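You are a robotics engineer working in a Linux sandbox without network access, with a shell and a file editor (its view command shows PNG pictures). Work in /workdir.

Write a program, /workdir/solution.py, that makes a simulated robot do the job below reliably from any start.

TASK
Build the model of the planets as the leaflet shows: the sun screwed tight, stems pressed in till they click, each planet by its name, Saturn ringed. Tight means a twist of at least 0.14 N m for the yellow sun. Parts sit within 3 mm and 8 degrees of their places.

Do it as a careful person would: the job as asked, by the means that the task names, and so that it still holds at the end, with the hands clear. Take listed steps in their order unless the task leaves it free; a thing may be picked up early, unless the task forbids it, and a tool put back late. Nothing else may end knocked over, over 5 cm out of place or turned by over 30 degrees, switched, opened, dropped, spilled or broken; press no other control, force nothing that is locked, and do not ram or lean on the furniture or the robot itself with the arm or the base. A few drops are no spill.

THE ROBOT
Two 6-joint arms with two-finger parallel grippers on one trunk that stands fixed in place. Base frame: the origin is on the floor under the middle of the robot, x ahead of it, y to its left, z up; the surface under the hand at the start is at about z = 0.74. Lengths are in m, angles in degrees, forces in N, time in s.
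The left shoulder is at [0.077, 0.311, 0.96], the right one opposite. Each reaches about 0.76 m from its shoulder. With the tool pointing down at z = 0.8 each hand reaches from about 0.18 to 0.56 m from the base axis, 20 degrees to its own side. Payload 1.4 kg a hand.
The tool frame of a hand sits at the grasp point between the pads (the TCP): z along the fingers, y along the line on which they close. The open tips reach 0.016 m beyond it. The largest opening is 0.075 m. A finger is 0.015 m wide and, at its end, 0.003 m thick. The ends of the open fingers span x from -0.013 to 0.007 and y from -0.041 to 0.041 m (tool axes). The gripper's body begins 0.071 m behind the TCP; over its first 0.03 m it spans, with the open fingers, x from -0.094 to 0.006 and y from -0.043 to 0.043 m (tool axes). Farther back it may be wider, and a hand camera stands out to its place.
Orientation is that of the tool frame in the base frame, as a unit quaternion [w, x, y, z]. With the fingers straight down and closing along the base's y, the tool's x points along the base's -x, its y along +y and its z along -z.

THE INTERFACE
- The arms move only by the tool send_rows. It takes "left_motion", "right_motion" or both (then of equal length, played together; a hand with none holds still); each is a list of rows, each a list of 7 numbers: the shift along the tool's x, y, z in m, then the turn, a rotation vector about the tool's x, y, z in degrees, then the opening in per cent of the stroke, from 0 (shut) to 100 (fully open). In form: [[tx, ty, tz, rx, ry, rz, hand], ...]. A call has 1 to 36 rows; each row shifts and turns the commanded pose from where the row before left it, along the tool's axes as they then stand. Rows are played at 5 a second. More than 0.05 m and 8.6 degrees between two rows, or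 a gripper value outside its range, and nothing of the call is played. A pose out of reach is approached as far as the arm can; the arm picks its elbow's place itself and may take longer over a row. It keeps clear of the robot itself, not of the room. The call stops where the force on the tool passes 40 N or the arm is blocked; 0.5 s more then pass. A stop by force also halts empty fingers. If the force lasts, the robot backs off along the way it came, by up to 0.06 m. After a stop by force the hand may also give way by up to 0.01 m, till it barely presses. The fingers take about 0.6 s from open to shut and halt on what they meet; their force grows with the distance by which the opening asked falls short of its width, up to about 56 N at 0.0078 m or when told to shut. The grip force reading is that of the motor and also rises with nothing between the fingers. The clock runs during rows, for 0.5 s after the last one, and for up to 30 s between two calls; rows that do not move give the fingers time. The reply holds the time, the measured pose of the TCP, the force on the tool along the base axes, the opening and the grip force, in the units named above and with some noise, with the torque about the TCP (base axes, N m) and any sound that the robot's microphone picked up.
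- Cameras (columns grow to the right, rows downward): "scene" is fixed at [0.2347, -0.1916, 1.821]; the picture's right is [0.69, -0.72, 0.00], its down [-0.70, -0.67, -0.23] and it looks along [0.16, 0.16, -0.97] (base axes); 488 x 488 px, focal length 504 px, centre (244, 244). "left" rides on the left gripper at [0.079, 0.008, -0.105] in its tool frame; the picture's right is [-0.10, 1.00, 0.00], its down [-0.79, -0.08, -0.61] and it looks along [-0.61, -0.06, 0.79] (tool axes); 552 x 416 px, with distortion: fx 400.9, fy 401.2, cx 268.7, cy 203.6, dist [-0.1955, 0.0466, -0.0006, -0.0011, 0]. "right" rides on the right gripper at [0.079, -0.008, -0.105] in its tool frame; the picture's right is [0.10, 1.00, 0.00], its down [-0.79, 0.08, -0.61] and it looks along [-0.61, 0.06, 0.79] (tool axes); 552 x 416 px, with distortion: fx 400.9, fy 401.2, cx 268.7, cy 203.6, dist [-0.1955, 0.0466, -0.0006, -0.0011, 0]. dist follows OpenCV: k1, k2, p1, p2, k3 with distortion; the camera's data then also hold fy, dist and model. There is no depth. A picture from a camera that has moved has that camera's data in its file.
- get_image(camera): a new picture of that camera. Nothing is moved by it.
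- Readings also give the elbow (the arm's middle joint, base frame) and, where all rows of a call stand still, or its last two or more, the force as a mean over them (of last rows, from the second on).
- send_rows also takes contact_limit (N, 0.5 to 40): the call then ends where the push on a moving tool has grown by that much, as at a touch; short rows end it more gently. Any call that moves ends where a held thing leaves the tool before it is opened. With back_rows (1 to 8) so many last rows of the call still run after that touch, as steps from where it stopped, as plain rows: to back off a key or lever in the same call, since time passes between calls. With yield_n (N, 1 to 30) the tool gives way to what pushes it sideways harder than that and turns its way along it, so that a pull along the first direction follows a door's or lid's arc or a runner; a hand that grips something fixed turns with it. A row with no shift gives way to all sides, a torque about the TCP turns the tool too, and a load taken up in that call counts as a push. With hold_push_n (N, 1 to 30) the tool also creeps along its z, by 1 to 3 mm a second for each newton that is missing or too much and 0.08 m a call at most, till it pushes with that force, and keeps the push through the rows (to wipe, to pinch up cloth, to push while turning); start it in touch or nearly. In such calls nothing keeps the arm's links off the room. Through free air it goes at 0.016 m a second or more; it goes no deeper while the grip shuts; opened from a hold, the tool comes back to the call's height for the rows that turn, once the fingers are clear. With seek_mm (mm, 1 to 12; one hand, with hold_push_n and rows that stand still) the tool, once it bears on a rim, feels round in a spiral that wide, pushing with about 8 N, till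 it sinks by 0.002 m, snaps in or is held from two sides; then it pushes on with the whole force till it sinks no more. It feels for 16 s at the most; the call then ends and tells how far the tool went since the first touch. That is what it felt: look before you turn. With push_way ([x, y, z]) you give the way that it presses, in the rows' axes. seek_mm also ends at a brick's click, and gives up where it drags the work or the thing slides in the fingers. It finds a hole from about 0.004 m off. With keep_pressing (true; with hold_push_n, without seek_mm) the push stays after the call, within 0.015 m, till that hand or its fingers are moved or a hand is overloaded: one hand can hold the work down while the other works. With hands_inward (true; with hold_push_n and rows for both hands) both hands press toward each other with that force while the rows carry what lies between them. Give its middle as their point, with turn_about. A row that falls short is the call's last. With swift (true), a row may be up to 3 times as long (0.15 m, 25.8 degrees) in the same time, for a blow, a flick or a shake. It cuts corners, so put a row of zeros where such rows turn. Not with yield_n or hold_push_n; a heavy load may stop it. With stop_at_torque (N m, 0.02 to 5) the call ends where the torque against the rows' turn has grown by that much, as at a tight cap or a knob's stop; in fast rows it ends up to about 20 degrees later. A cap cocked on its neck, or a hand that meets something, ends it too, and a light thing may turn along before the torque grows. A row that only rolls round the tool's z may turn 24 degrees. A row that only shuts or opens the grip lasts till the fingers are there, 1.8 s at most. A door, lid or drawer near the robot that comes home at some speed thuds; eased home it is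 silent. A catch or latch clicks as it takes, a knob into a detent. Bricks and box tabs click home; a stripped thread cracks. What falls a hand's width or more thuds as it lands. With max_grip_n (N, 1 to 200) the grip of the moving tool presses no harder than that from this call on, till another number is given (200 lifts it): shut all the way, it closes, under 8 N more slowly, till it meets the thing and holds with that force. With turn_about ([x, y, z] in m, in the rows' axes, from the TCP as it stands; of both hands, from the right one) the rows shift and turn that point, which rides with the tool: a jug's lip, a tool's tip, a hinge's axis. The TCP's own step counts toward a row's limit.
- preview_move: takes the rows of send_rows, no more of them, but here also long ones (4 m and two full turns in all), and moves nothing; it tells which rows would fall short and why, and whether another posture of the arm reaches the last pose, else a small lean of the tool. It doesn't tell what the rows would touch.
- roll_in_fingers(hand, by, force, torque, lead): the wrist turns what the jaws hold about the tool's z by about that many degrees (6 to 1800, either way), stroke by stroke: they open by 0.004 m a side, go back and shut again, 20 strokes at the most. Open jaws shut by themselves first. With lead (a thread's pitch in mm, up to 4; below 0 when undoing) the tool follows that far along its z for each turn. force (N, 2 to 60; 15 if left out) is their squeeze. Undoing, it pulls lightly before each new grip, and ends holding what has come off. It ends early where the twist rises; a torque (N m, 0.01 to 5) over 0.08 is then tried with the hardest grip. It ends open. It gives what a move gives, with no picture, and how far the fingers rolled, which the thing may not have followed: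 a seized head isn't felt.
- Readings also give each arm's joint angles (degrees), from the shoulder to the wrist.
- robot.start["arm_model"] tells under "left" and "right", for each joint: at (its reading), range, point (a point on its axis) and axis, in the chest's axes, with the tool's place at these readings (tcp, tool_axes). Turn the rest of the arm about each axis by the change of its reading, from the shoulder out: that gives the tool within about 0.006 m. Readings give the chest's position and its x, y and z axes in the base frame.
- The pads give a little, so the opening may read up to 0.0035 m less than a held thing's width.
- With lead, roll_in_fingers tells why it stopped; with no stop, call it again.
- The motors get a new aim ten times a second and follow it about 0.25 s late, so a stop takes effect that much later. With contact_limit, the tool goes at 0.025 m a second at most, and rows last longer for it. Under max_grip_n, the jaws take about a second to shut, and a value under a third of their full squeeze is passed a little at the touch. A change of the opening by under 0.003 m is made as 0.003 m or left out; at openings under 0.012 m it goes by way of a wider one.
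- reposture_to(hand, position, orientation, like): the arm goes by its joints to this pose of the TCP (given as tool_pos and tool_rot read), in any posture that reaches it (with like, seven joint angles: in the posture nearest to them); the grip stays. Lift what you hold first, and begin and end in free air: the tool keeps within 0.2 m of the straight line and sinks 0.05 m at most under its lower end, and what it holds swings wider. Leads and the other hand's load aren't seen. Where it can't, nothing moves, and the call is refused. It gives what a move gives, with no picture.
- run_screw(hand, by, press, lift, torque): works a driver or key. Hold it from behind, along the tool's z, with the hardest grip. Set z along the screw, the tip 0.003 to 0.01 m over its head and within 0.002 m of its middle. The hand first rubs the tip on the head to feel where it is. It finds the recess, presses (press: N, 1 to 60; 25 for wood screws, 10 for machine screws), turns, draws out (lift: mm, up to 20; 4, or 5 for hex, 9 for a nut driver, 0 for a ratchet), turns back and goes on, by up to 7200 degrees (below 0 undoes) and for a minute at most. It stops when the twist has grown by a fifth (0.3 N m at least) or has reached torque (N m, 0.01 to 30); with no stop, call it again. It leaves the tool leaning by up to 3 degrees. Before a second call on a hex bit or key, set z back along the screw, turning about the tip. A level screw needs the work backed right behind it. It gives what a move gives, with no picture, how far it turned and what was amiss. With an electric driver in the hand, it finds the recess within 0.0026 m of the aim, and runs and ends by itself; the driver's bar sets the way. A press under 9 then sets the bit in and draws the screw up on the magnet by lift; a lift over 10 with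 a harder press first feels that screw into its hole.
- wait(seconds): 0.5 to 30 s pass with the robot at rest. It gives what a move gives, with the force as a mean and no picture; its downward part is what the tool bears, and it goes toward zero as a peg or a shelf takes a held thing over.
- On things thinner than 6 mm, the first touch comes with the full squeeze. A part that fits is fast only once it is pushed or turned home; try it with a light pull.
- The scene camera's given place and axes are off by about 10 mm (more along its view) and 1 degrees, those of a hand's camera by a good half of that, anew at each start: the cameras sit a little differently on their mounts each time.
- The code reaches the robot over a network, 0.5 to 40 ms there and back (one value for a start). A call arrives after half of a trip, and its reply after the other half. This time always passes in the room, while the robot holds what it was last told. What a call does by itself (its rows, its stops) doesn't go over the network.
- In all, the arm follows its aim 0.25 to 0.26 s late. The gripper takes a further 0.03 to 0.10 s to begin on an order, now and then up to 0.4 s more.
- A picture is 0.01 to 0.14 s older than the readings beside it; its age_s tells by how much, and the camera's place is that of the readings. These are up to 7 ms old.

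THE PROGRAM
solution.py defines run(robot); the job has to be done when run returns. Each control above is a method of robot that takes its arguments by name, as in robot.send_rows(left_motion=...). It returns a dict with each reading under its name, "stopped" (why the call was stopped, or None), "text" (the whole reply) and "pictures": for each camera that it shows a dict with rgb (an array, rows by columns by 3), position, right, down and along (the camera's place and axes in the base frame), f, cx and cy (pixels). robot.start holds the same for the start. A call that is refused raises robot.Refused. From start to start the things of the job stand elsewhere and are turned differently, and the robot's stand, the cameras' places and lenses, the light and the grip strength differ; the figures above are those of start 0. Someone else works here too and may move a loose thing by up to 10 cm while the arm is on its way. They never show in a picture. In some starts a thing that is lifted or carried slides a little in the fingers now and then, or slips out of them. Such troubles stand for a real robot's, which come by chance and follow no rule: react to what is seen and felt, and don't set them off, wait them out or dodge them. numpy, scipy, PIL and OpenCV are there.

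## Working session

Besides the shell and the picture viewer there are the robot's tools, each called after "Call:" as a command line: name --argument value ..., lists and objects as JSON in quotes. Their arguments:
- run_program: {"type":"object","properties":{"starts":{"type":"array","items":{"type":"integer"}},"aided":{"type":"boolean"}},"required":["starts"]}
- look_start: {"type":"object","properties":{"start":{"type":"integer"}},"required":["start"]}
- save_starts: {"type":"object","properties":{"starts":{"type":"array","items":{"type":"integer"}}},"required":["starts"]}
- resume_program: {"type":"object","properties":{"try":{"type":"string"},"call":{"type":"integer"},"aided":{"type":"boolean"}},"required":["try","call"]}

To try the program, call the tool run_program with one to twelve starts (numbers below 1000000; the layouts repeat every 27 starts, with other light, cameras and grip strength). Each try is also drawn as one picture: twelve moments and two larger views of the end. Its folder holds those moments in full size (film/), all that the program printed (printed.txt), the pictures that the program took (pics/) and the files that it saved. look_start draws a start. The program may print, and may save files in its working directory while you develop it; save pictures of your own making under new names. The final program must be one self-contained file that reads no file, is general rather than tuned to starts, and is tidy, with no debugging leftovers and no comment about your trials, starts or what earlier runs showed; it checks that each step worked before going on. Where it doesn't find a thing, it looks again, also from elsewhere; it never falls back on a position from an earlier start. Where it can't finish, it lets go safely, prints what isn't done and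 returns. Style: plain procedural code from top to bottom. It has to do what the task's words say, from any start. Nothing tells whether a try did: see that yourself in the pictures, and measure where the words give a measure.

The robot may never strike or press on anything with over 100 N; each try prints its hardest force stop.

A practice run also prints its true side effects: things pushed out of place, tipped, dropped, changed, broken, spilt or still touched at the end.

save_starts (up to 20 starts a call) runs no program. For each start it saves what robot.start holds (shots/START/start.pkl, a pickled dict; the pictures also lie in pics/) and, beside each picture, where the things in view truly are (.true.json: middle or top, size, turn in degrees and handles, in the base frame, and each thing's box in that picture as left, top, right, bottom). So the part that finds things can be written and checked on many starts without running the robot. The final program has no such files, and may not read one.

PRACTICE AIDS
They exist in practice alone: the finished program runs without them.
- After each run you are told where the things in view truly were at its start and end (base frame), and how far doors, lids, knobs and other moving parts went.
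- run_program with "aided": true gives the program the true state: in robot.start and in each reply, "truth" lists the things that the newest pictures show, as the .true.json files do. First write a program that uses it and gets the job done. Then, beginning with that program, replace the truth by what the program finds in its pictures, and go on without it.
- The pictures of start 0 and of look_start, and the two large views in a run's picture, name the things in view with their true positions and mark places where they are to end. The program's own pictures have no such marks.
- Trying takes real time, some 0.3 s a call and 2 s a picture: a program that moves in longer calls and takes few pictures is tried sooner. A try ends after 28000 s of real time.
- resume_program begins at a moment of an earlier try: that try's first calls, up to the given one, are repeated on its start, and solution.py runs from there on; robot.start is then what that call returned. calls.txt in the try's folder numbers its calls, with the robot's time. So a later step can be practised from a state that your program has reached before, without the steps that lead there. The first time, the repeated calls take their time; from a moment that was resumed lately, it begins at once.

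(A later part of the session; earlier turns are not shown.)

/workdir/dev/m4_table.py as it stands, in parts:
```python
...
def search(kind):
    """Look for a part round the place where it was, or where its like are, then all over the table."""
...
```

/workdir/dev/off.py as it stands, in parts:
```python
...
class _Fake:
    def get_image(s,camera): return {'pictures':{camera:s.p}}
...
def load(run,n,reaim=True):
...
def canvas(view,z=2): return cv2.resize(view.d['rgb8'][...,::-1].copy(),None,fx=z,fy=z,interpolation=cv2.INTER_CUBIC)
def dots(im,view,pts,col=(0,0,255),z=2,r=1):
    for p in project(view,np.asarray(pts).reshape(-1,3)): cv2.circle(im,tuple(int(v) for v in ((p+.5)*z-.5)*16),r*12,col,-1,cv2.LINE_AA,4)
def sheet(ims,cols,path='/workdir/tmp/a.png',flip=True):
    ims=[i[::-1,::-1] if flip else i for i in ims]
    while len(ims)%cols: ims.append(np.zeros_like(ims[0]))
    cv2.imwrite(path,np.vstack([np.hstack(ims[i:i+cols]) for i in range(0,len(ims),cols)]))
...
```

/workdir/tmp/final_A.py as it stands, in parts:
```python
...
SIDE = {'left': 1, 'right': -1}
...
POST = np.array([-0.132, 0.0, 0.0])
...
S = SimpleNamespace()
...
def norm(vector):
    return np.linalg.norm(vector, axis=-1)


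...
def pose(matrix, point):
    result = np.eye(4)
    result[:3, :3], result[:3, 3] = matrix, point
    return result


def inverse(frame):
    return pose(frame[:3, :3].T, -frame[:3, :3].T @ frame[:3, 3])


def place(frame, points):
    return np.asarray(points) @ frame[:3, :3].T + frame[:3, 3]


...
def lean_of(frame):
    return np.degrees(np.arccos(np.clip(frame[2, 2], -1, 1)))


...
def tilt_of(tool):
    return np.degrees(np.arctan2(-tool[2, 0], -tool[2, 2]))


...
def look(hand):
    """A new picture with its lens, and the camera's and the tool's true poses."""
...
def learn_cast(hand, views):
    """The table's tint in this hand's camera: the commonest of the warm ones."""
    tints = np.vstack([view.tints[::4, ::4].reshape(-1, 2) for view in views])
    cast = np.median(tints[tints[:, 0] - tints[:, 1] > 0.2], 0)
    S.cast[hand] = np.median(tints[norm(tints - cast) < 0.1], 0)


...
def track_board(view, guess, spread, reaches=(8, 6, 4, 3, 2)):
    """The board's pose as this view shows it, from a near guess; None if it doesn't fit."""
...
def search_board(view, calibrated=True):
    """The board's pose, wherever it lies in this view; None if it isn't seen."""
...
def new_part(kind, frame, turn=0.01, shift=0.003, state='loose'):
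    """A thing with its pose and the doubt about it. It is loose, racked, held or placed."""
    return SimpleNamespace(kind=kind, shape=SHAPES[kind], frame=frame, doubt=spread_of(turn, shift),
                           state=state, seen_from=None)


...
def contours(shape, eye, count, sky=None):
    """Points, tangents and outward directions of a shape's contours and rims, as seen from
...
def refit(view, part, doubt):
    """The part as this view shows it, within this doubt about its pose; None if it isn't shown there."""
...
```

View /workdir/tmp/a.png

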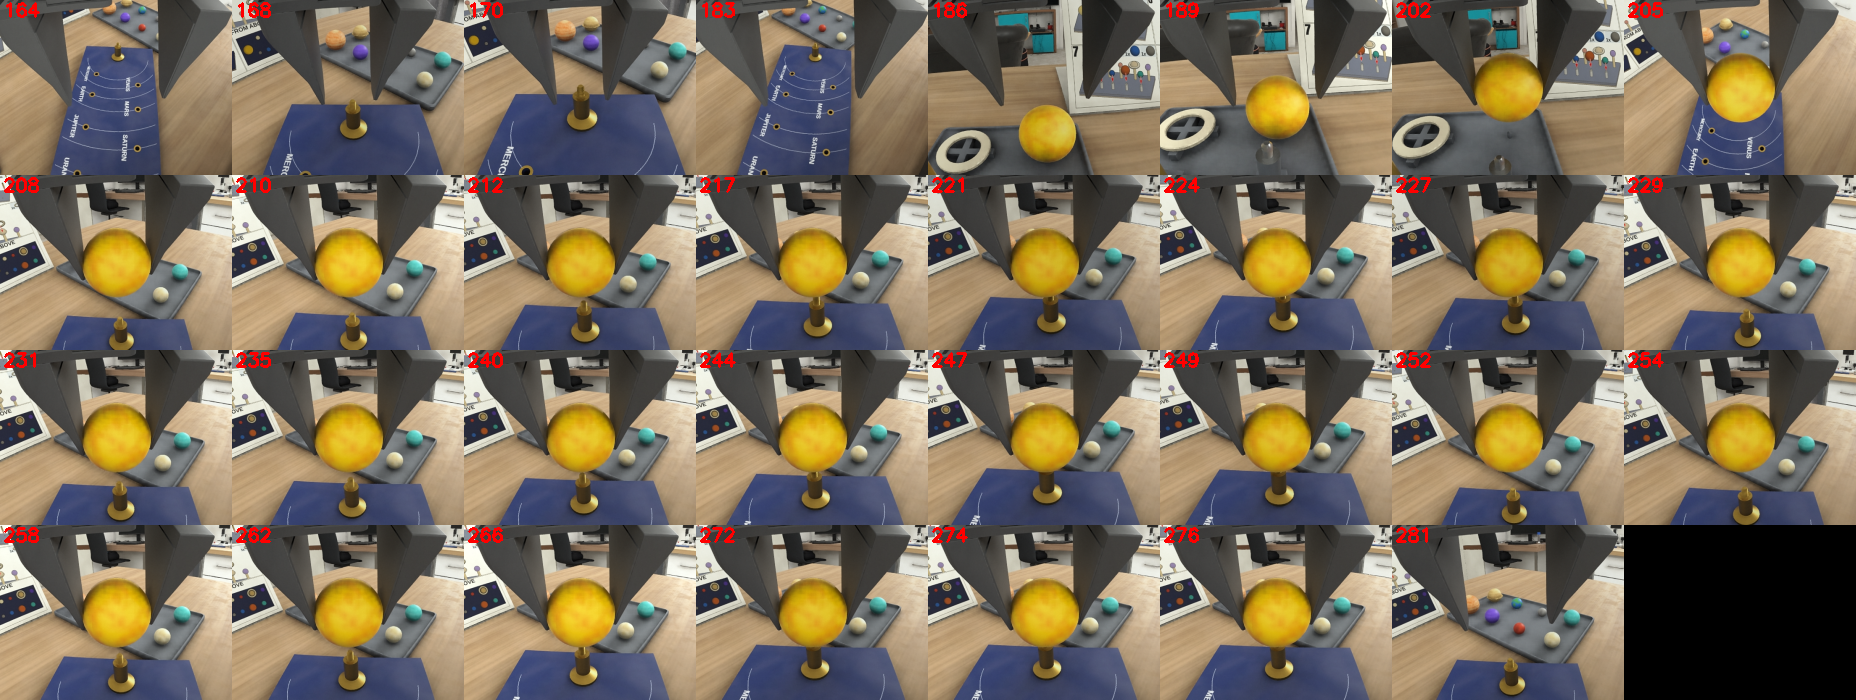

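```bash
cd /workdir; sed -n 160,275p runs/061_start1015/calls.txt | awk '{printf "%s@%s%s ", $1,$2,($4=="get_image"?"*":"")}'; echo; ls runs/061_start1015/pics | grep png | sort -n | sed -n 1,100p | tr '\n' ' ' | sed 's/.png//g'; cat dev/harness.py; cat dev/off.py
```

```text
160@265.2* 161@266.6 162@266.6* 163@267.8 164@268.6 165@269.3 166@270.0 167@271.1 168@271.8 169@272.6 170@273.4 171@274.2 172@275.8 173@276.8 174@278.5 175@278.5* 176@283.5 177@283.5* 178@285.9 179@286.6 180@286.6* 181@290.4 182@290.4* 183@294.3 184@294.3* 185@297.4 186@298.2 187@298.9 188@298.9* 189@302.1 190@302.8 191@303.5 192@303.6* 193@306.7 194@311.0 195@311.1* 196@316.0 197@316.0* 198@320.1 199@320.1* 200@323.9 201@323.9* 202@327.1 203@327.9 204@328.6 205@328.6* 206@331.8 207@332.5 208@333.3 209@333.3* 210@336.2 211@337.0 212@337.7 213@337.7* 214@340.8 215@342.5 216@342.5* 217@347.3 218@347.3* 219@351.6 220@351.6* 221@355.5 222@355.6* 223@358.8 224@359.5 225@360.3 226@360.3* 227@363.5 228@364.2 229@365.0 230@365.0* 231@368.0 232@368.7 233@369.5 234@369.5* 235@372.6 236@373.3 237@375.0 238@375.9 239@375.9* 240@379.4 241@379.4* 242@385.5 243@385.5* 244@389.7 245@390.8 246@392.3 247@392.3* 248@396.6 249@397.3 250@398.0 251@398.0* 252@404.0 253@404.0* 254@410.3 255@410.3* 256@414.1 257@414.2* 258@418.6 259@418.6* 260@426.3 261@427.0 262@427.0* 263@428.0 264@429.1 265@429.9 266@430.8 267@431.7 268@432.4 269@438.0 270@443.9 271@444.6 272@444.7* 273@447.6 274@447.6* 275@450.8 
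000_left 000_right 000_scene 004_right 006_right 009_right 011_right 014_right 016_right 019_right 021_right 024_right 026_right 029_right 031_right 033_right 036_right 038_right 042_right 044_right 048_left 051_left 053_left 056_left 058_left 061_left 063_left 066_left 068_left 071_left 073_left 076_left 078_left 080_left 083_left 085_left 087_left 090_left 092_left 094_left 099_left 103_left 110_left 123_left 127_left 130_left 143_left 147_left 149_left 164_left 168_left 170_left 183_left 186_left 189_left 202_left 205_left 208_left 210_left 212_left 217_left 221_left 224_left 227_left 229_left 231_left 235_left 240_left 244_left 247_left 249_left 252_left 254_left 258_left 262_left 266_left 272_left 274_left 276_left 281_left 285_left 287_left 289_left 292_left 294_left 297_left 308_right 310_right 312_right 314_right 316_right 319_right 321_right 323_right 325_right 327_right 329_right 331_right 333_right 335_right import pickle as _pk, time as _tm
np.set_printoptions(precision=4, suppress=True, linewidth=200)
_look = look
_N = [0]
def look(hand):
    import sys
    v = _look(hand); _N[0] += 1; v.n = _N[0]
    f = sys._getframe(1); who = []
    while f and len(who) < 3 and f.f_code.co_name != 'run': who.append(f.f_code.co_name); f = f.f_back
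    v.who = '<'.join(who)
    d = {k: x for k, x in vars(v).items() if k not in ('rgb', 'bright', 'blue', 'root', 'grain', 'tints')}
    d['rgb8'] = _RAW[0]; d['board'] = S.board; d['t'] = S.reply['t']; d['truth'] = _RAW[1]; d['call'] = _CALLS[0]
    d['extra'] = {k: getattr(S, k) for k in ('parts', 'held', 'placed', 'tray', 'cast', 'errors', 'mount') if hasattr(S, k)}
    _pk.dump(d, open(f'v{v.n:03d}.pkl', 'wb'))
    return v
class _Abort(Exception): pass
_CAP = [2800, 8]; _RAW = [None, None]; _CALLS = [0]
class _Rob:
    def __init__(s, r): s.r = r; s.start = r.start; s.Refused = r.Refused
    def __getattr__(s, k):
        f = getattr(s.r, k)
        def g(**a):
            if S.reply['t'] > _CAP[0] or S.setbacks > _CAP[1]: raise _Abort()
            o = f(**a); _CALLS[0] += 1
            if k == 'get_image': _RAW[0] = o['pictures'][a['camera']]['rgb']
            _RAW[1] = o.get('truth', _RAW[1])
            return o
        return g
def checkpoint(name):
    d = {k: x for k, x in vars(S).items() if k not in ('robot',)}
    d['views'] = []; d['sightings'] = []; d['fingertips'] = {}; d['reply'] = {k: x for k, x in S.reply.items() if k != 'pictures'}; d['heard'] = ''
    _pk.dump((d, _CALLS[0], _N[0]), open(f'ck_{name}.pkl', 'wb')); print('checkpoint', name, 'call', _CALLS[0], 't', S.reply['t'], file=_LF)
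def restore(robot, path):
    d, c, n = _pk.load(open(path, 'rb')); vars(S).update(d); S.robot = robot; _CALLS[0] = c; _N[0] = n

def _mm(v): return str((np.asarray(v) * 1e3).round(1)).replace('  ', ' ')
_LF = open('log.txt', 'w', buffering=1)
def _log(*a): print(f"[{S.reply['t']:.0f} c{_CALLS[0]}]", *a, file=_LF)
_track = track
def track(view, part):
    import sys
    f0 = part.frame; r = _track(view, part)
    if sys._getframe(1).f_code.co_name not in ('loose_part', 'racked_stem', 'hole_is_empty', '<listcomp>'):
        d = view.tool[:3, :3].T @ (part.frame[:3, 3] - f0[:3, 3])
        _log(f"v{view.n} {part.kind}/{part.state} {'ok' if r else 'FAIL'} q{part.quality:.2f} s{part.in_sight:.2f} at{_mm(part.frame[:3, 3])} d{_mm(d)} lean{lean_of(part.frame):.1f} intool{_mm(place(inverse(view.tool), part.frame[:3, 3]))}")
    return r
_send = send
def send(hand, rows, **o):
    r = _send(hand, rows, **o)
    if not r or set(o) - {'contact_limit'} or 'ound' in S.reply['text'][-300:]:
        R = S.reply; t = R['text']
        _log(hand[0], {k: v for k, v in o.items() if k != 'push_way'}, 'stop:', R['stopped'], 'F', R[hand + '_ft_force'], 'gap', R[hand + '_finger_gap'], 'tool', _mm(tool_now(hand)[:3, 3]), f"tilt{tilt_of(tool_now(hand)):.1f}", 'cmd-read', _mm(S.command[hand][:3, 3] - reading(hand)[:3, 3]), [k + ':' + str(v) for k, v in R.items() if k not in ('text', 'pictures', 't', 'stopped', 'truth') and not k.startswith(('left', 'right', 'chest'))])
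    return r
_travel = travel
def travel(hand, tool, *a):
    import sys
    _travel(hand, tool, *a)
    if sys._getframe(1).f_code.co_name not in ('views_of', 'park'): _log('travel', hand[0], _mm(tool[:3, 3]), f"head{heading_of(tool):.0f} tilt{tilt_of(tool):.0f} room{joint_room(hand, reading(hand)):.0f}")
def inventory():
    _log('board', _mm(S.board[:3, 3]), round(bearing(S.board[:3, 0]), 1), 'parts', ' '.join(f"{p.kind}{(middle_of(p) * 1e3).round().astype(int)}" for p in S.parts))
_watch = watch
def watch(hand):
    p = carry(hand); f0 = p.frame; Q = []
    global refit
    _r = refit
    def refit(v, q, d):
        f = _r(v, q, d); Q.append(f"{q.quality:.2f}{'' if f else '!'}"); return f
    try: v = _watch(hand)
    finally: refit = _r
    _log(f"v{v.n} {p.kind}/held q{'/'.join(Q)} s{p.in_sight:.2f} d{_mm(v.tool[:3, :3].T @ (p.frame[:3, 3] - f0[:3, 3]))} lean{lean_of(p.frame):.1f} intool{_mm(place(inverse(v.tool), p.frame[:3, 3]))} gap{gap_now(hand)}")
    return v
# offline helper: exec all modules, load views
import glob,pickle,json,os,sys,time
for f in sorted(glob.glob('/workdir/dev/m[1-9]*.py')): exec(compile(open(f).read(),f,'exec'))
np.set_printoptions(precision=4,suppress=True,linewidth=200)
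class _Fake:
    def get_image(s,camera): return {'pictures':{camera:s.p}}
def load_ck(run,name='cal'):
    d,c,n=pickle.load(open(f'/workdir/runs/{run}/ck_{name}.pkl','rb')); vars(S).update(d)
def load(run,n,reaim=True):
    d=pickle.load(open(f'/workdir/runs/{run}/v{n:03d}.pkl','rb'))
    S.robot=_Fake(); S.robot.p=dict(rgb=d['rgb8'],f=d['focal'][0],fy=d['focal'][1],cx=d['centre'][0]+.5,cy=d['centre'][1]+.5,dist=d['dist'])
    h=d['hand']; old=getattr(S,'reply',None)
    v=rotvec(d['read'][:3,:3]) if np.trace(d['read'][:3,:3])>-0.99 else cv2.Rodrigues(d['read'][:3,:3])[0].ravel(); a=norm(v)
    S.reply={h+'_tool_rot':[np.cos(a/2),*(np.sin(a/2)*v/a)],h+'_tool_pos':d['read'][:3,3],h+'_finger_gap':d['gap']}
    view=look(h); view.read=d['read']
    if reaim: aim(view)
    else: view.tool,view.camera=d['tool'],d['camera']
    view.d=d; view.n=n
    return view
def count(run): return len(glob.glob(f'/workdir/runs/{run}/v*.pkl'))
def canvas(view,z=2): return cv2.resize(view.d['rgb8'][...,::-1].copy(),None,fx=z,fy=z,interpolation=cv2.INTER_CUBIC)
def dots(im,view,pts,col=(0,0,255),z=2,r=1):
    for p in project(view,np.asarray(pts).reshape(-1,3)): cv2.circle(im,tuple(int(v) for v in ((p+.5)*z-.5)*16),r*12,col,-1,cv2.LINE_AA,4)
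def sheet(ims,cols,path='/workdir/tmp/a.png',flip=True):
    ims=[i[::-1,::-1] if flip else i for i in ims]
    while len(ims)%cols: ims.append(np.zeros_like(ims[0]))
    cv2.imwrite(path,np.vstack([np.hstack(ims[i:i+cols]) for i in range(0,len(ims),cols)]))
def truth(start):
    th={}
    for f in glob.glob(f'/workdir/shots/{start%27}/pics/*.true.json'):
        for t in json.load(open(f))['things']: th[(t['name'],tuple(t['centre']))]=t
    return list(th.values())
RUNS=['009_start3','009_start14','010_start5','010_start16','010_start20','010_start26','010_start13']

def load_old(run):
    "checkpoints made with the older gauge: lift by 4 mm; returns all views"
    load_ck(run)
    for h in HANDS: S.errors[h][8]+=0.004
    S.board=flattened(S.board); S.cast={}; S.parts=[]; S.tray=None
    S.bare,S.low=np.zeros(GRID.shape[:2],bool),np.zeros(GRID.shape[:2],bool)
    vs=[load(run,n) for n in range(1,count(run)+1)]
    for h in HANDS: learn_cast(h,[v for v in vs if v.hand==h][1:9])
    return vs
def showmap(H):
    im=cv2.applyColorMap(np.uint8(np.clip((H-0.738)/0.06,0,1)**.6*255),cv2.COLORMAP_TURBO); return im[::-1,::-1].copy()
```

```bash
cd /workdir; cat > solution.py <<'E'
def show(r):
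    print(r['t'], {k: r[k] for k in r if k.startswith('left')})
    for t in r.get('truth', []):
        if isinstance(t, dict) and ('sun' in t.get('name', '') or 'board' in t.get('name', '')): print(t)
def run(robot):
    show(robot.start)
    show(robot.get_image(camera='left'))
    show(robot.get_image(camera='scene'))
E
```

```text
(no output)
```

Call:
resume_program --try "061_start1015" --call 243 --aided true

```text
start 1015: the program crashed; ended at 386 s after 1 calls; force stops 0; side effects: sm sun is still touched; picture: runs/062_start1015/film.png
truly, at the start (base frame, m): planet board middle [0.48, 0.123, 0.77], turned 165.0 degrees; grey planet middle [0.505, -0.25, 0.754], turned -90.0 degrees; cream planet middle [0.44, -0.17, 0.757], turned -90.0 degrees; blue planet middle [0.573, -0.25, 0.757], turned -90.0 degrees; red planet middle [0.505, -0.17, 0.755], turned -90.0 degrees; orange planet middle [0.645, -0.17, 0.766], turned -90.0 degrees; planet ring middle [0.632, 0.41, 0.755], turned -90.0 degrees; beige planet middle [0.645, -0.25, 0.762], turned -90.0 degrees; teal planet middle [0.44, -0.25, 0.76], turned -90.0 degrees; purple planet middle [0.573, -0.17, 0.759], turned -90.0 degrees; short silver stem middle [0.438, 0.371, 0.751], turned 120.0 degrees; long gold stem middle [0.435, 0.4, 0.786], turned -90.0 degrees; short silver stem middle [0.48, 0.33, 0.771], turned -90.0 degrees; long gold stem middle [0.48, 0.4, 0.786], turned -90.0 degrees; short silver stem middle [0.525, 0.33, 0.771], turned -90.0 degrees; long gold stem middle [0.525, 0.4, 0.786], turned -90.0 degrees
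truly, at the end (base frame, m): planet board middle [0.358, 0.048, 0.77], turned 124.0 degrees; grey planet middle [0.505, -0.25, 0.754], turned -90.0 degrees; cream planet middle [0.44, -0.17, 0.757], turned -90.0 degrees; blue planet middle [0.573, -0.25, 0.757], turned -90.0 degrees; red planet middle [0.505, -0.17, 0.755], turned -90.0 degrees; orange planet middle [0.645, -0.17, 0.766], turned -90.0 degrees; planet ring middle [0.632, 0.41, 0.755], turned -90.0 degrees; beige planet middle [0.645, -0.25, 0.762], turned -90.0 degrees; teal planet middle [0.44, -0.25, 0.76], turned -90.0 degrees; purple planet middle [0.573, -0.17, 0.759], turned -90.0 degrees; short silver stem middle [0.44, 0.376, 0.751], turned 68.0 degrees; long gold stem middle [0.435, 0.4, 0.786], turned -90.0 degrees; short silver stem middle [0.48, 0.33, 0.771], turned -90.0 degrees; long gold stem middle [0.48, 0.4, 0.786], turned -90.0 degrees; short silver stem middle [0.525, 0.33, 0.771], turned -90.0 degrees; long gold stem middle [0.525, 0.4, 0.786], turned -90.0 degrees
385.5 {'left_tool_pos': [0.4239, -0.0666, 0.8374], 'left_tool_rot': [0.228, 0.39, 0.888, -0.087], 'left_ft_force': [1.1, -1.6, 5.0], 'left_ft_torque': [-0.02, 0.06, -0.02], 'left_finger_gap': 0.052, 'left_gripper_force': 51.8, 'left_joint angles': [45.5, 43.8, 0.0, 78.6, 29.3, 90.4, -2.0], 'left_elbow': [0.2019, 0.1549, 1.151]}
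{'name': 'planet board', 'centre': [0.358, 0.048, 0.77], 'size': [0.34, 0.16, 0.061], 'yaw': 124.0, 'tilt': 0, 'foot_top_z': [0.74, 0.801]}
Traceback (most recent call last):
  File "solution.py", line 7, in run
    show(robot.get_image(camera='left'))
    ~~~~^^^^^^^^^^^^^^^^^^^^^^^^^^^^^^^^
  File "solution.py", line 2, in show
    print(r['t'], {k: r[k] for k in r if k.startswith('left')})
          ~^^^^^
KeyError: 't'
```

```bash
cd /workdir; cp tmp/final_A.py solution.py; cat > dev/pv.py <<'E'
# pv.py: load a run's own picture as a view (uncalibrated camera)
exec(open('/workdir/dev/off.py').read())
def load_pic(run,n,gap=0.052):
    f=glob.glob(f'/workdir/runs/{run}/pics/{n:03d}_*t.png')[0]; j=json.load(open(f[:-3]+'json')); h=f.split('_')[-1][:-4]
    rgb=cv2.imread(f)[...,::-1].copy(); S.robot=_Fake(); S.robot.p=dict(j,rgb=rgb)
    u,_,v=np.linalg.svd(np.array([j['right'],j['down'],j['along']]).T); cam=pose(u@v,j['position'])
    s=SIDE[h]; u,_,v=np.linalg.svd(np.array([[-.1*s,1,0],[-.79,-.08*s,-.61],[-.61,-.06*s,.79]]).T); m=pose(u@v,[.079,.008*s,-.105])
    S.mount={h:m}; S.errors={h:np.zeros(21)}; r=cam@inverse(m); w=cv2.Rodrigues(r[:3,:3])[0].ravel(); a=norm(w)
    S.reply={h+'_tool_rot':[np.cos(a/2),*(np.sin(a/2)*w/a)],h+'_tool_pos':r[:3,3],h+'_finger_gap':gap}
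    view=look(h); view.d={'rgb8':rgb}; view.n=n; return view
E
cat > /tmp/a1.py <<'E'
exec(open('/workdir/dev/pv.py').read())
run='061_start1015'; S.placed={}; S.parts=[]; S.cast={}
learn_cast('left',[load_pic(run,n,.075) for n in (51,53,56,58,61,63,66,68)])
ims=[]; prev=None
for n in (205,208,210,212,217,221,224,227,229,231,235,240,244,247,249,252,254,258,262,266,272,274,276,281):
    v=load_pic(run,n); b=search_board(v,False) if prev is None else track_board(v,prev,np.repeat([.02,.008],3),(8,8,6,4,3,2))
    if b is None: print(n,'no board', v.read[:3,3]); b=prev; ok=False
    else: ok=True
    prev=b
    sun=new_part('sun',pose(np.eye(3),place(v.tool,[-.003,0,.006])),.01,.008,'held')
    f=refit(v,sun,sun.doubt)
    if f: f=refit(v,f,sun.doubt)
    post=new_part('post',b@pose(np.eye(3),POST),.004,.0005 if ok else .003,'placed'); g=refit(v,post,post.doubt)
    print(n,ok,'read',(v.read[:3,3]*1e3).round(1),'tilt%.1f'%tilt_of(v.read),'blean%.1f'%lean_of(b),f and ((place(inverse(v.camera),f.frame[:3,3])*1e3).round(1),((place(inverse(b),f.frame[:3,3])-POST)*1e3).round(1),round(f.quality,2)), g and (((place(inverse(b),g.frame[:3,3])-POST)*1e3).round(1),round(g.quality,2)))
    if n in (221,224,244,247,266,272,274,276):
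        im=canvas(v,3)
        if f: dots(im,v,place(f.frame,contours(f.shape,place(inverse(f.frame),v.camera[:3,3]),32)[0]),z=3)
        dots(im,v,place(post.frame,contours(post.shape,place(inverse(post.frame),v.camera[:3,3]),16)[0]),(0,255,0),z=3)
        im=im[::-1,::-1][330:1248,600:1060].copy(); cv2.putText(im,str(n),(3,20),0,.7,(0,0,255),2); ims.append(im)
sheet(ims,4,flip=False)
E
python3 /tmp/a1.py | sed -e 's/array//g' -e 's/np.float64//g' -e 's/  */ /g'
```

```text
205 True read [370.3 -9.3 926.3] tilt3.0 blean2.2 (([ 1.9, 1. , 133.4]), ([ 83.2, 16.3, 156.9]), (0.98)) None
208 no board [ 0.428 -0.0644 0.8775]
208 False read [428. -64.4 877.5] tilt27.1 blean2.2 (([ 2. , 1. , 134.2]), ([ 7.6, -3.9, 106. ]), (0.93)) (([ 1.2, -6.5, -2.2]), (0.76))
210 no board [ 0.4331 -0.0705 0.8638]
210 False read [433.1 -70.5 863.8] tilt27.5 blean2.2 (([ 1.8, 1. , 134.6]), ([-0.1, -4.9, 91.9]), (0.83)) (([ 2.6, -5.7, -1. ]), (0.71))
212 no board [ 0.4329 -0.0708 0.8491]
212 False read [432.9 -70.8 849.1] tilt28.0 blean2.2 (([ 1.8, 0.9, 134.5]), ([ 0.4, -4.5, 77.2]), (0.88)) (([ 3.4, -4.9, -0.3]), (0.74))
217 no board [ 0.4327 -0.0683 0.844 ]
217 False read [432.7 -68.3 844. ] tilt27.9 blean2.2 (([ 1.8, 1. , 134.1]), ([ 3.1, -5.6, 72.4]), (0.85)) (([ 3.5, -5.3, -0.2]), (0.75))
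221 no board [ 0.4333 -0.0661 0.8399]
221 False read [433.3 -66.1 839.9] tilt27.9 blean2.2 (([ 1.9, 1.1, 133.7]), ([ 5.3, -7.3, 68.6]), (0.78)) (([ 3.8, -5.2, 0.1]), (0.69))
224 no board [ 0.4327 -0.065 0.8375]
224 False read [432.7 -65. 837.5] tilt27.6 blean2.2 (([ 1.9, 1.1, 133.7]), ([ 6.6, -7.3, 66.2]), (0.83)) (([ 4.7, -4.7, -0.7]), (0.67))
227 no board [ 0.4318 -0.0651 0.8444]
227 False read [431.8 -65.1 844.4] tilt27.4 blean2.2 (([ 1.9, 1.1, 133.7]), ([ 6.7, -6.5, 73.2]), (0.78)) (([ 3.6, -4. , 0.7]), (0.72))
229 no board [ 0.4309 -0.0677 0.8632]
229 False read [430.9 -67.7 863.2] tilt27.6 blean2.2 (([ 1.8, 1. , 134.5]), ([ 3.5, -4.5, 91.5]), (0.88)) (([ 1.3, -3.6, -1.2]), (0.75))
231 no board [ 0.4293 -0.0706 0.8579]
231 False read [429.3 -70.6 857.9] tilt28.1 blean2.2 (([ 1.8, 1. , 134.6]), ([ 2.1, -1.6, 86.2]), (0.8)) (([ 2.1, -3.4, -0.6]), (0.73))
235 no board [ 0.4288 -0.07 0.8534]
235 False read [428.8 -70. 853.4] tilt28.2 blean2.2 (([ 1.8, 1. , 134.5]), ([ 3. , -1.3, 81.7]), (0.85)) (([ 2. , -3.5, -1. ]), (0.74))
240 no board [ 0.4286 -0.0698 0.8484]
240 False read [428.6 -69.8 848.4] tilt28.3 blean2.2 (([ 1.8, 0.9, 134.3]), ([ 3.7, -1.3, 76.8]), (0.83)) (([ 2.7, -3.4, -0.2]), (0.74))
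244 no board [ 0.4282 -0.0682 0.8418]
244 False read [428.2 -68.2 841.8] tilt28.2 blean2.2 (([ 1.8, 1. , 134. ]), ([ 5.8, -1.8, 70.4]), (0.83)) (([ 3.4, -4. , -0.8]), (0.69))
247 no board [ 0.4273 -0.0703 0.8342]
247 False read [427.3 -70.3 834.2] tilt27.9 blean2.2 (([ 1.9, 1.1, 133.5]), ([ 5.2, 0.1, 63. ]), (0.8)) (([ 9.1, -0.8, 5.7]), (0.46))
249 no board [ 0.4276 -0.0695 0.8376]
249 False read [427.6 -69.5 837.6] tilt28.1 blean2.2 (([ 1.9, 1.1, 133.7]), ([ 5.4, -0.6, 66.3]), (0.8)) (([ 3. , -2.1, 0.5]), (0.57))
252 no board [ 0.4257 -0.0671 0.8717]
252 False read [425.7 -67.1 871.7] tilt27.2 blean2.2 (([ 1.9, 1. , 134.2]), ([ 6.7, -0.4, 100.3]), (0.88)) (([ 0.6, -2.4, -1.9]), (0.71))
254 no board [ 0.4293 -0.0711 0.8643]
254 False read [429.3 -71.1 864.3] tilt28.5 blean2.2 (([ 2. , 1. , 134.3]), ([ 1.7, -1.4, 92.6]), (0.86)) (([ 1.8, -2.3, -0.6]), (0.7))
258 no board [ 0.4265 -0.0696 0.856 ]
258 False read [426.5 -69.6 856. ] tilt28.2 blean2.2 (([ 1.8, 1. , 134.3]), ([ 4.7, 0.3, 84.4]), (0.9)) (([ 1.8, -1.3, -1.1]), (0.72))
262 no board [ 0.4255 -0.0703 0.8521]
262 False read [425.5 -70.3 852.1] tilt28.4 blean2.2 (([ 1.8, 1. , 134.5]), ([ 4.6, 1.6, 80.4]), (0.85)) (([ 2.2, -1.2, -0.6]), (0.74))
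266 no board [ 0.4253 -0.0691 0.8456]
266 False read [425.3 -69.1 845.6] tilt28.4 blean2.2 (([ 1.8, 0.9, 134.3]), ([ 6.1, 1.1, 74. ]), (0.81)) (([ 3.5, -1.6, 0.3]), (0.72))
272 no board [ 0.4234 -0.0687 0.8372]
272 False read [423.4 -68.7 837.2] tilt28.2 blean2.2 (([ 1.9, 1.1, 133.5]), ([ 8.5, 2.6, 66.2]), (0.76)) (([12.4, 1.2, 8.4]), (0.48))
274 no board [ 0.4233 -0.0686 0.8369]
274 False read [423.3 -68.6 836.9] tilt28.2 blean2.2 (([ 1.9, 1.1, 133.5]), ([ 8.6, 2.6, 65.9]), (0.78)) (([12.8, 1.3, 8.5]), (0.48))
276 no board [ 0.4233 -0.0684 0.8369]
276 False read [423.3 -68.4 836.9] tilt28.3 blean2.2 (([ 1.9, 1.1, 133.6]), ([ 8.7, 2.6, 65.9]), (0.78)) (([11.9, 1. , 7.5]), (0.47))
281 no board [ 0.4245 -0.0665 0.8661]
281 False read [424.5 -66.5 866.1] tilt28.1 blean2.2 None (([ 0.8, -3.7, -1.1]), (0.74))
```

View /workdir/tmp/a.png

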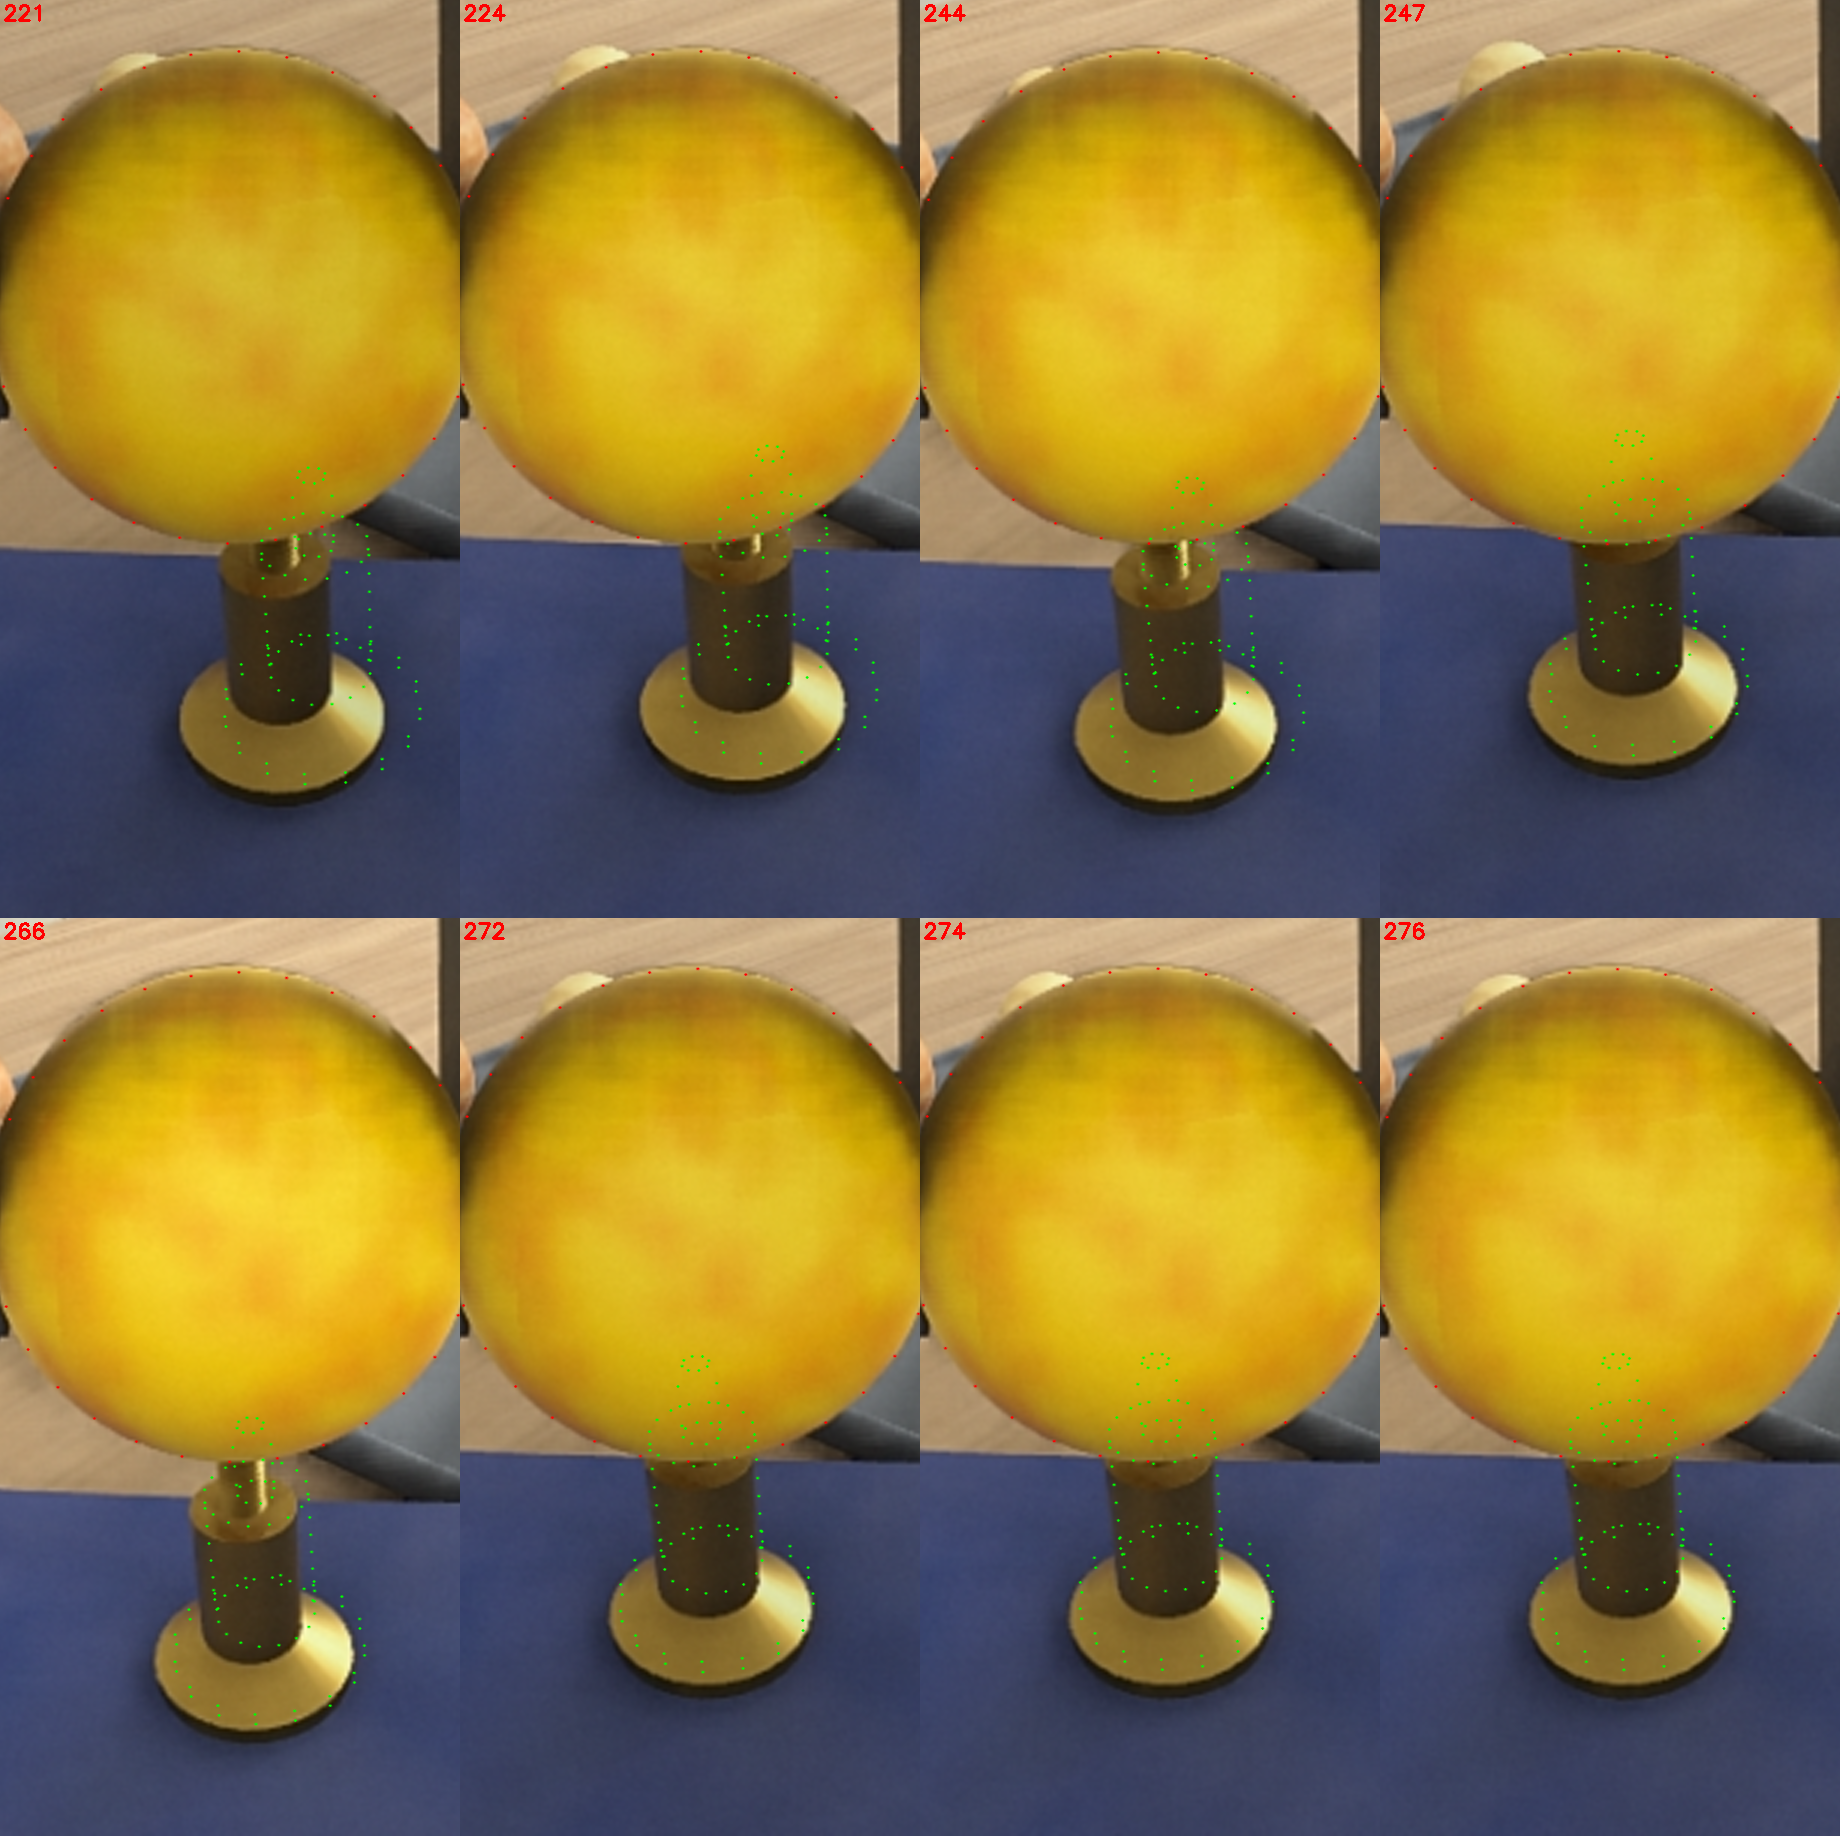

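```bash
cd /workdir; cat dev/xlib.py | head -20; cat > /tmp/a2.py <<'E'
import re,glob,numpy as np
vec=lambda s: np.array([float(x) for x in s.split()])
for run in sorted(glob.glob('/workdir/runs/05[89]*')+glob.glob('/workdir/runs/060*')):
    L=open(run+'/log.txt').read().splitlines(); out=[]; on=False
    for l in L:
        if 'TOOK sun' in l: on=True
        if not on: continue
        m=re.search(r'travel . .*head(-?\d+) tilt(-?\d+)',l)
        if m: tilt=int(m[2])
        m=re.search(r'post/placed \w+ .* at\[(.*?)\]',l)
        if m: pz=vec(m[1])[2]
        m=re.search(r'push5/0.8 off \[(.*?)\].*F \[(.*?)\]',l)
        if m: free=pz; pre=vec(m[1])[2]; F=m[2].split(',')[2]
        m=re.search(r'gauge \[(.*?)\]',l)
        if m: rimz=pz+66+vec(m[1])[2]; out.append(f'tilt{tilt} F{F} post free {free:.1f} pushed {pz-free:+.1f} rest-vs-free {rimz-66-free:+.1f} seen {vec(m[1])[2]:+.1f} |')
        m=re.search(r'sunk\? (\w+) \[(.*?)\] est \[(.*?)\]',l)
        if m: out.append(f'{m[1]} {vec(m[2])} felt depth {rimz-vec(m[3])[2]:.1f} post {pz-free:+.1f}')
        if 'SEAT sun' in l: break
    print(run[14:],*out)
E
python3 /tmp/a2.py
```

```text
def st(tag,hand,target,h):
    p=carry(hand); R=S.reply; tip=place(p.frame,p.shape.bottom*UP)
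    _log(tag,'off',_mm(tip-target.frame[:3,3]-(h+p.shape.bottom)*UP),f'lean{lean_of(p.frame):.1f}','F',R[hand+'_ft_force'],'T',R[hand+'_ft_torque'],'lead',(posture(hand,S.command[hand])[0]-posture(hand,reading(hand))[0]).round(1),R['stopped'] or '',[l for l in R['text'].split('\n') if not l.startswith(('left','right','chest','t:'))])
_see_racks=see_racks
def see_racks(v,h):
    f0=h.frame; r=_see_racks(v,h); _log(f"v{v.n} racks",r,_mm(h.frame[:3,3]),'d',_mm(h.frame[:3,3]-f0[:3,3])); return r
_drag_post=drag_post
def drag_post(k):
    p=place(S.board,POST); y=bearing(S.board[:3,0]); m=list(trailing(k))[-1]; _drag_post(k)
    _log('DRAG',_mm(k[:2]),'got',_mm((place(S.board,POST)-p)[:2]),'turn plan',round(bearing(m[:3,0]),1),'got',round(wrap(bearing(S.board[:3,0])-y),1),'awk',round(float(awkwardness(place(S.board,POST)[:2],np.array(bearing(S.board[:3,0])))),1))
058_start226 tilt25 F 4.5 post free 764.5 pushed -0.9 rest-vs-free -0.7 seen +0.2 | True [ 0.9  0.2 -4.6] felt depth 3.2 post +0.0
058_start228 tilt25 F 5.3 post free 760.8 pushed -0.8 rest-vs-free -0.4 seen +0.4 | True [ 0.3 -0.3 -4.3] felt depth 3.3 post -0.3
058_start232 tilt25 F 5.9 post free 763.7 pushed -0.6 rest-vs-free -2.7 seen -2.1 | True [-0.5  0.7 -4.7] felt depth 3.4 post +0.2
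058_start235 tilt30 F 5.3 post free 761.3 pushed -0.4 rest-vs-free -0.3 seen +0.1 | True [ 0.7 -0.2 -4.5] felt depth 3.7 post -0.1
058_start241 tilt30 F 5.2 post free 761.5 pushed -0.7 rest-vs-free -0.4 seen +0.3 | True [ 0.7 -0.5 -4.7] felt depth 3.5 post +0.0
058_start242 tilt30 F 5.7 post free 763.6 pushed -0.6 rest-vs-free -1.8 seen -1.2 | True [ 0.1  0.3 -5. ] felt depth 3.5 post +0.4
059_start246 tilt30 F 5.1 post free 760.3 pushed -0.3 rest-vs-free -0.1 seen +0.2 | True [ 0.6 -0.5 -4.5] felt depth 4.1 post -0.4
059_start248 tilt25 F 6.4 post free 760.1 pushed -0.3 rest-vs-free -0.4 seen -0.1 | True [-0.5  0.2 -3.9] felt depth 2.9 post +0.2
059_start251 tilt25 F 7.1 post free 763.1 pushed -0.7 rest-vs-free -0.8 seen -0.1 | True [ 0.7 -0.6 -4.4] felt depth 3.5 post -0.4
059_start257 tilt25 F 4.7 post free 763.2 pushed -0.7 rest-vs-free -0.5 seen +0.2 | True [ 0.7 -0.2 -4.3] felt depth 3.5 post -0.4
059_start258 tilt35 F 4.6 post free 761.8 pushed -0.2 rest-vs-free +0.1 seen +0.3 | True [ 0.5 -0.6 -4.6] felt depth 3.4 post +0.6
059_start264 tilt30 F 3.5 post free 763.4 pushed -0.8 rest-vs-free -1.7 seen -0.9 | True [-0.4  0.7 -4.3] felt depth 2.7 post +0.3
060_start275 tilt25 F 5.8 post free 760.2 pushed -0.6 rest-vs-free -1.2 seen -0.6 | True [-0.2 -0.6 -4.3] felt depth 3.1 post +0.2
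060_start278 tilt25 F 4.9 post free 762.4 pushed -0.3 rest-vs-free -0.8 seen -0.5 | True [ 0.2 -0.2 -4.1] felt depth 3.4 post +0.0
060_start280 tilt30 F 4.9 post free 763.7 pushed -0.6 rest-vs-free +1.0 seen +1.6 | True [ 0.7 -0.6 -4.8] felt depth 3.5 post +0.2
060_start282 tilt25 F 6.2 post free 760.9 pushed -0.9 rest-vs-free -0.8 seen +0.1 | True [ 0.4 -0.2 -4.8] felt depth 3.3 post +0.2
060_start284 tilt25 F 5.8 post free 763.2 pushed -0.5 rest-vs-free -0.9 seen -0.4 | True [ 0.6  0.1 -4.6] felt depth 3.6 post +0.0
060_start286 tilt25 F 3.6 post free 763.2 pushed -0.9 rest-vs-free -2.4 seen -1.5 | True [ 0.4  0.6 -5.2] felt depth 3.3 post +0.5
```

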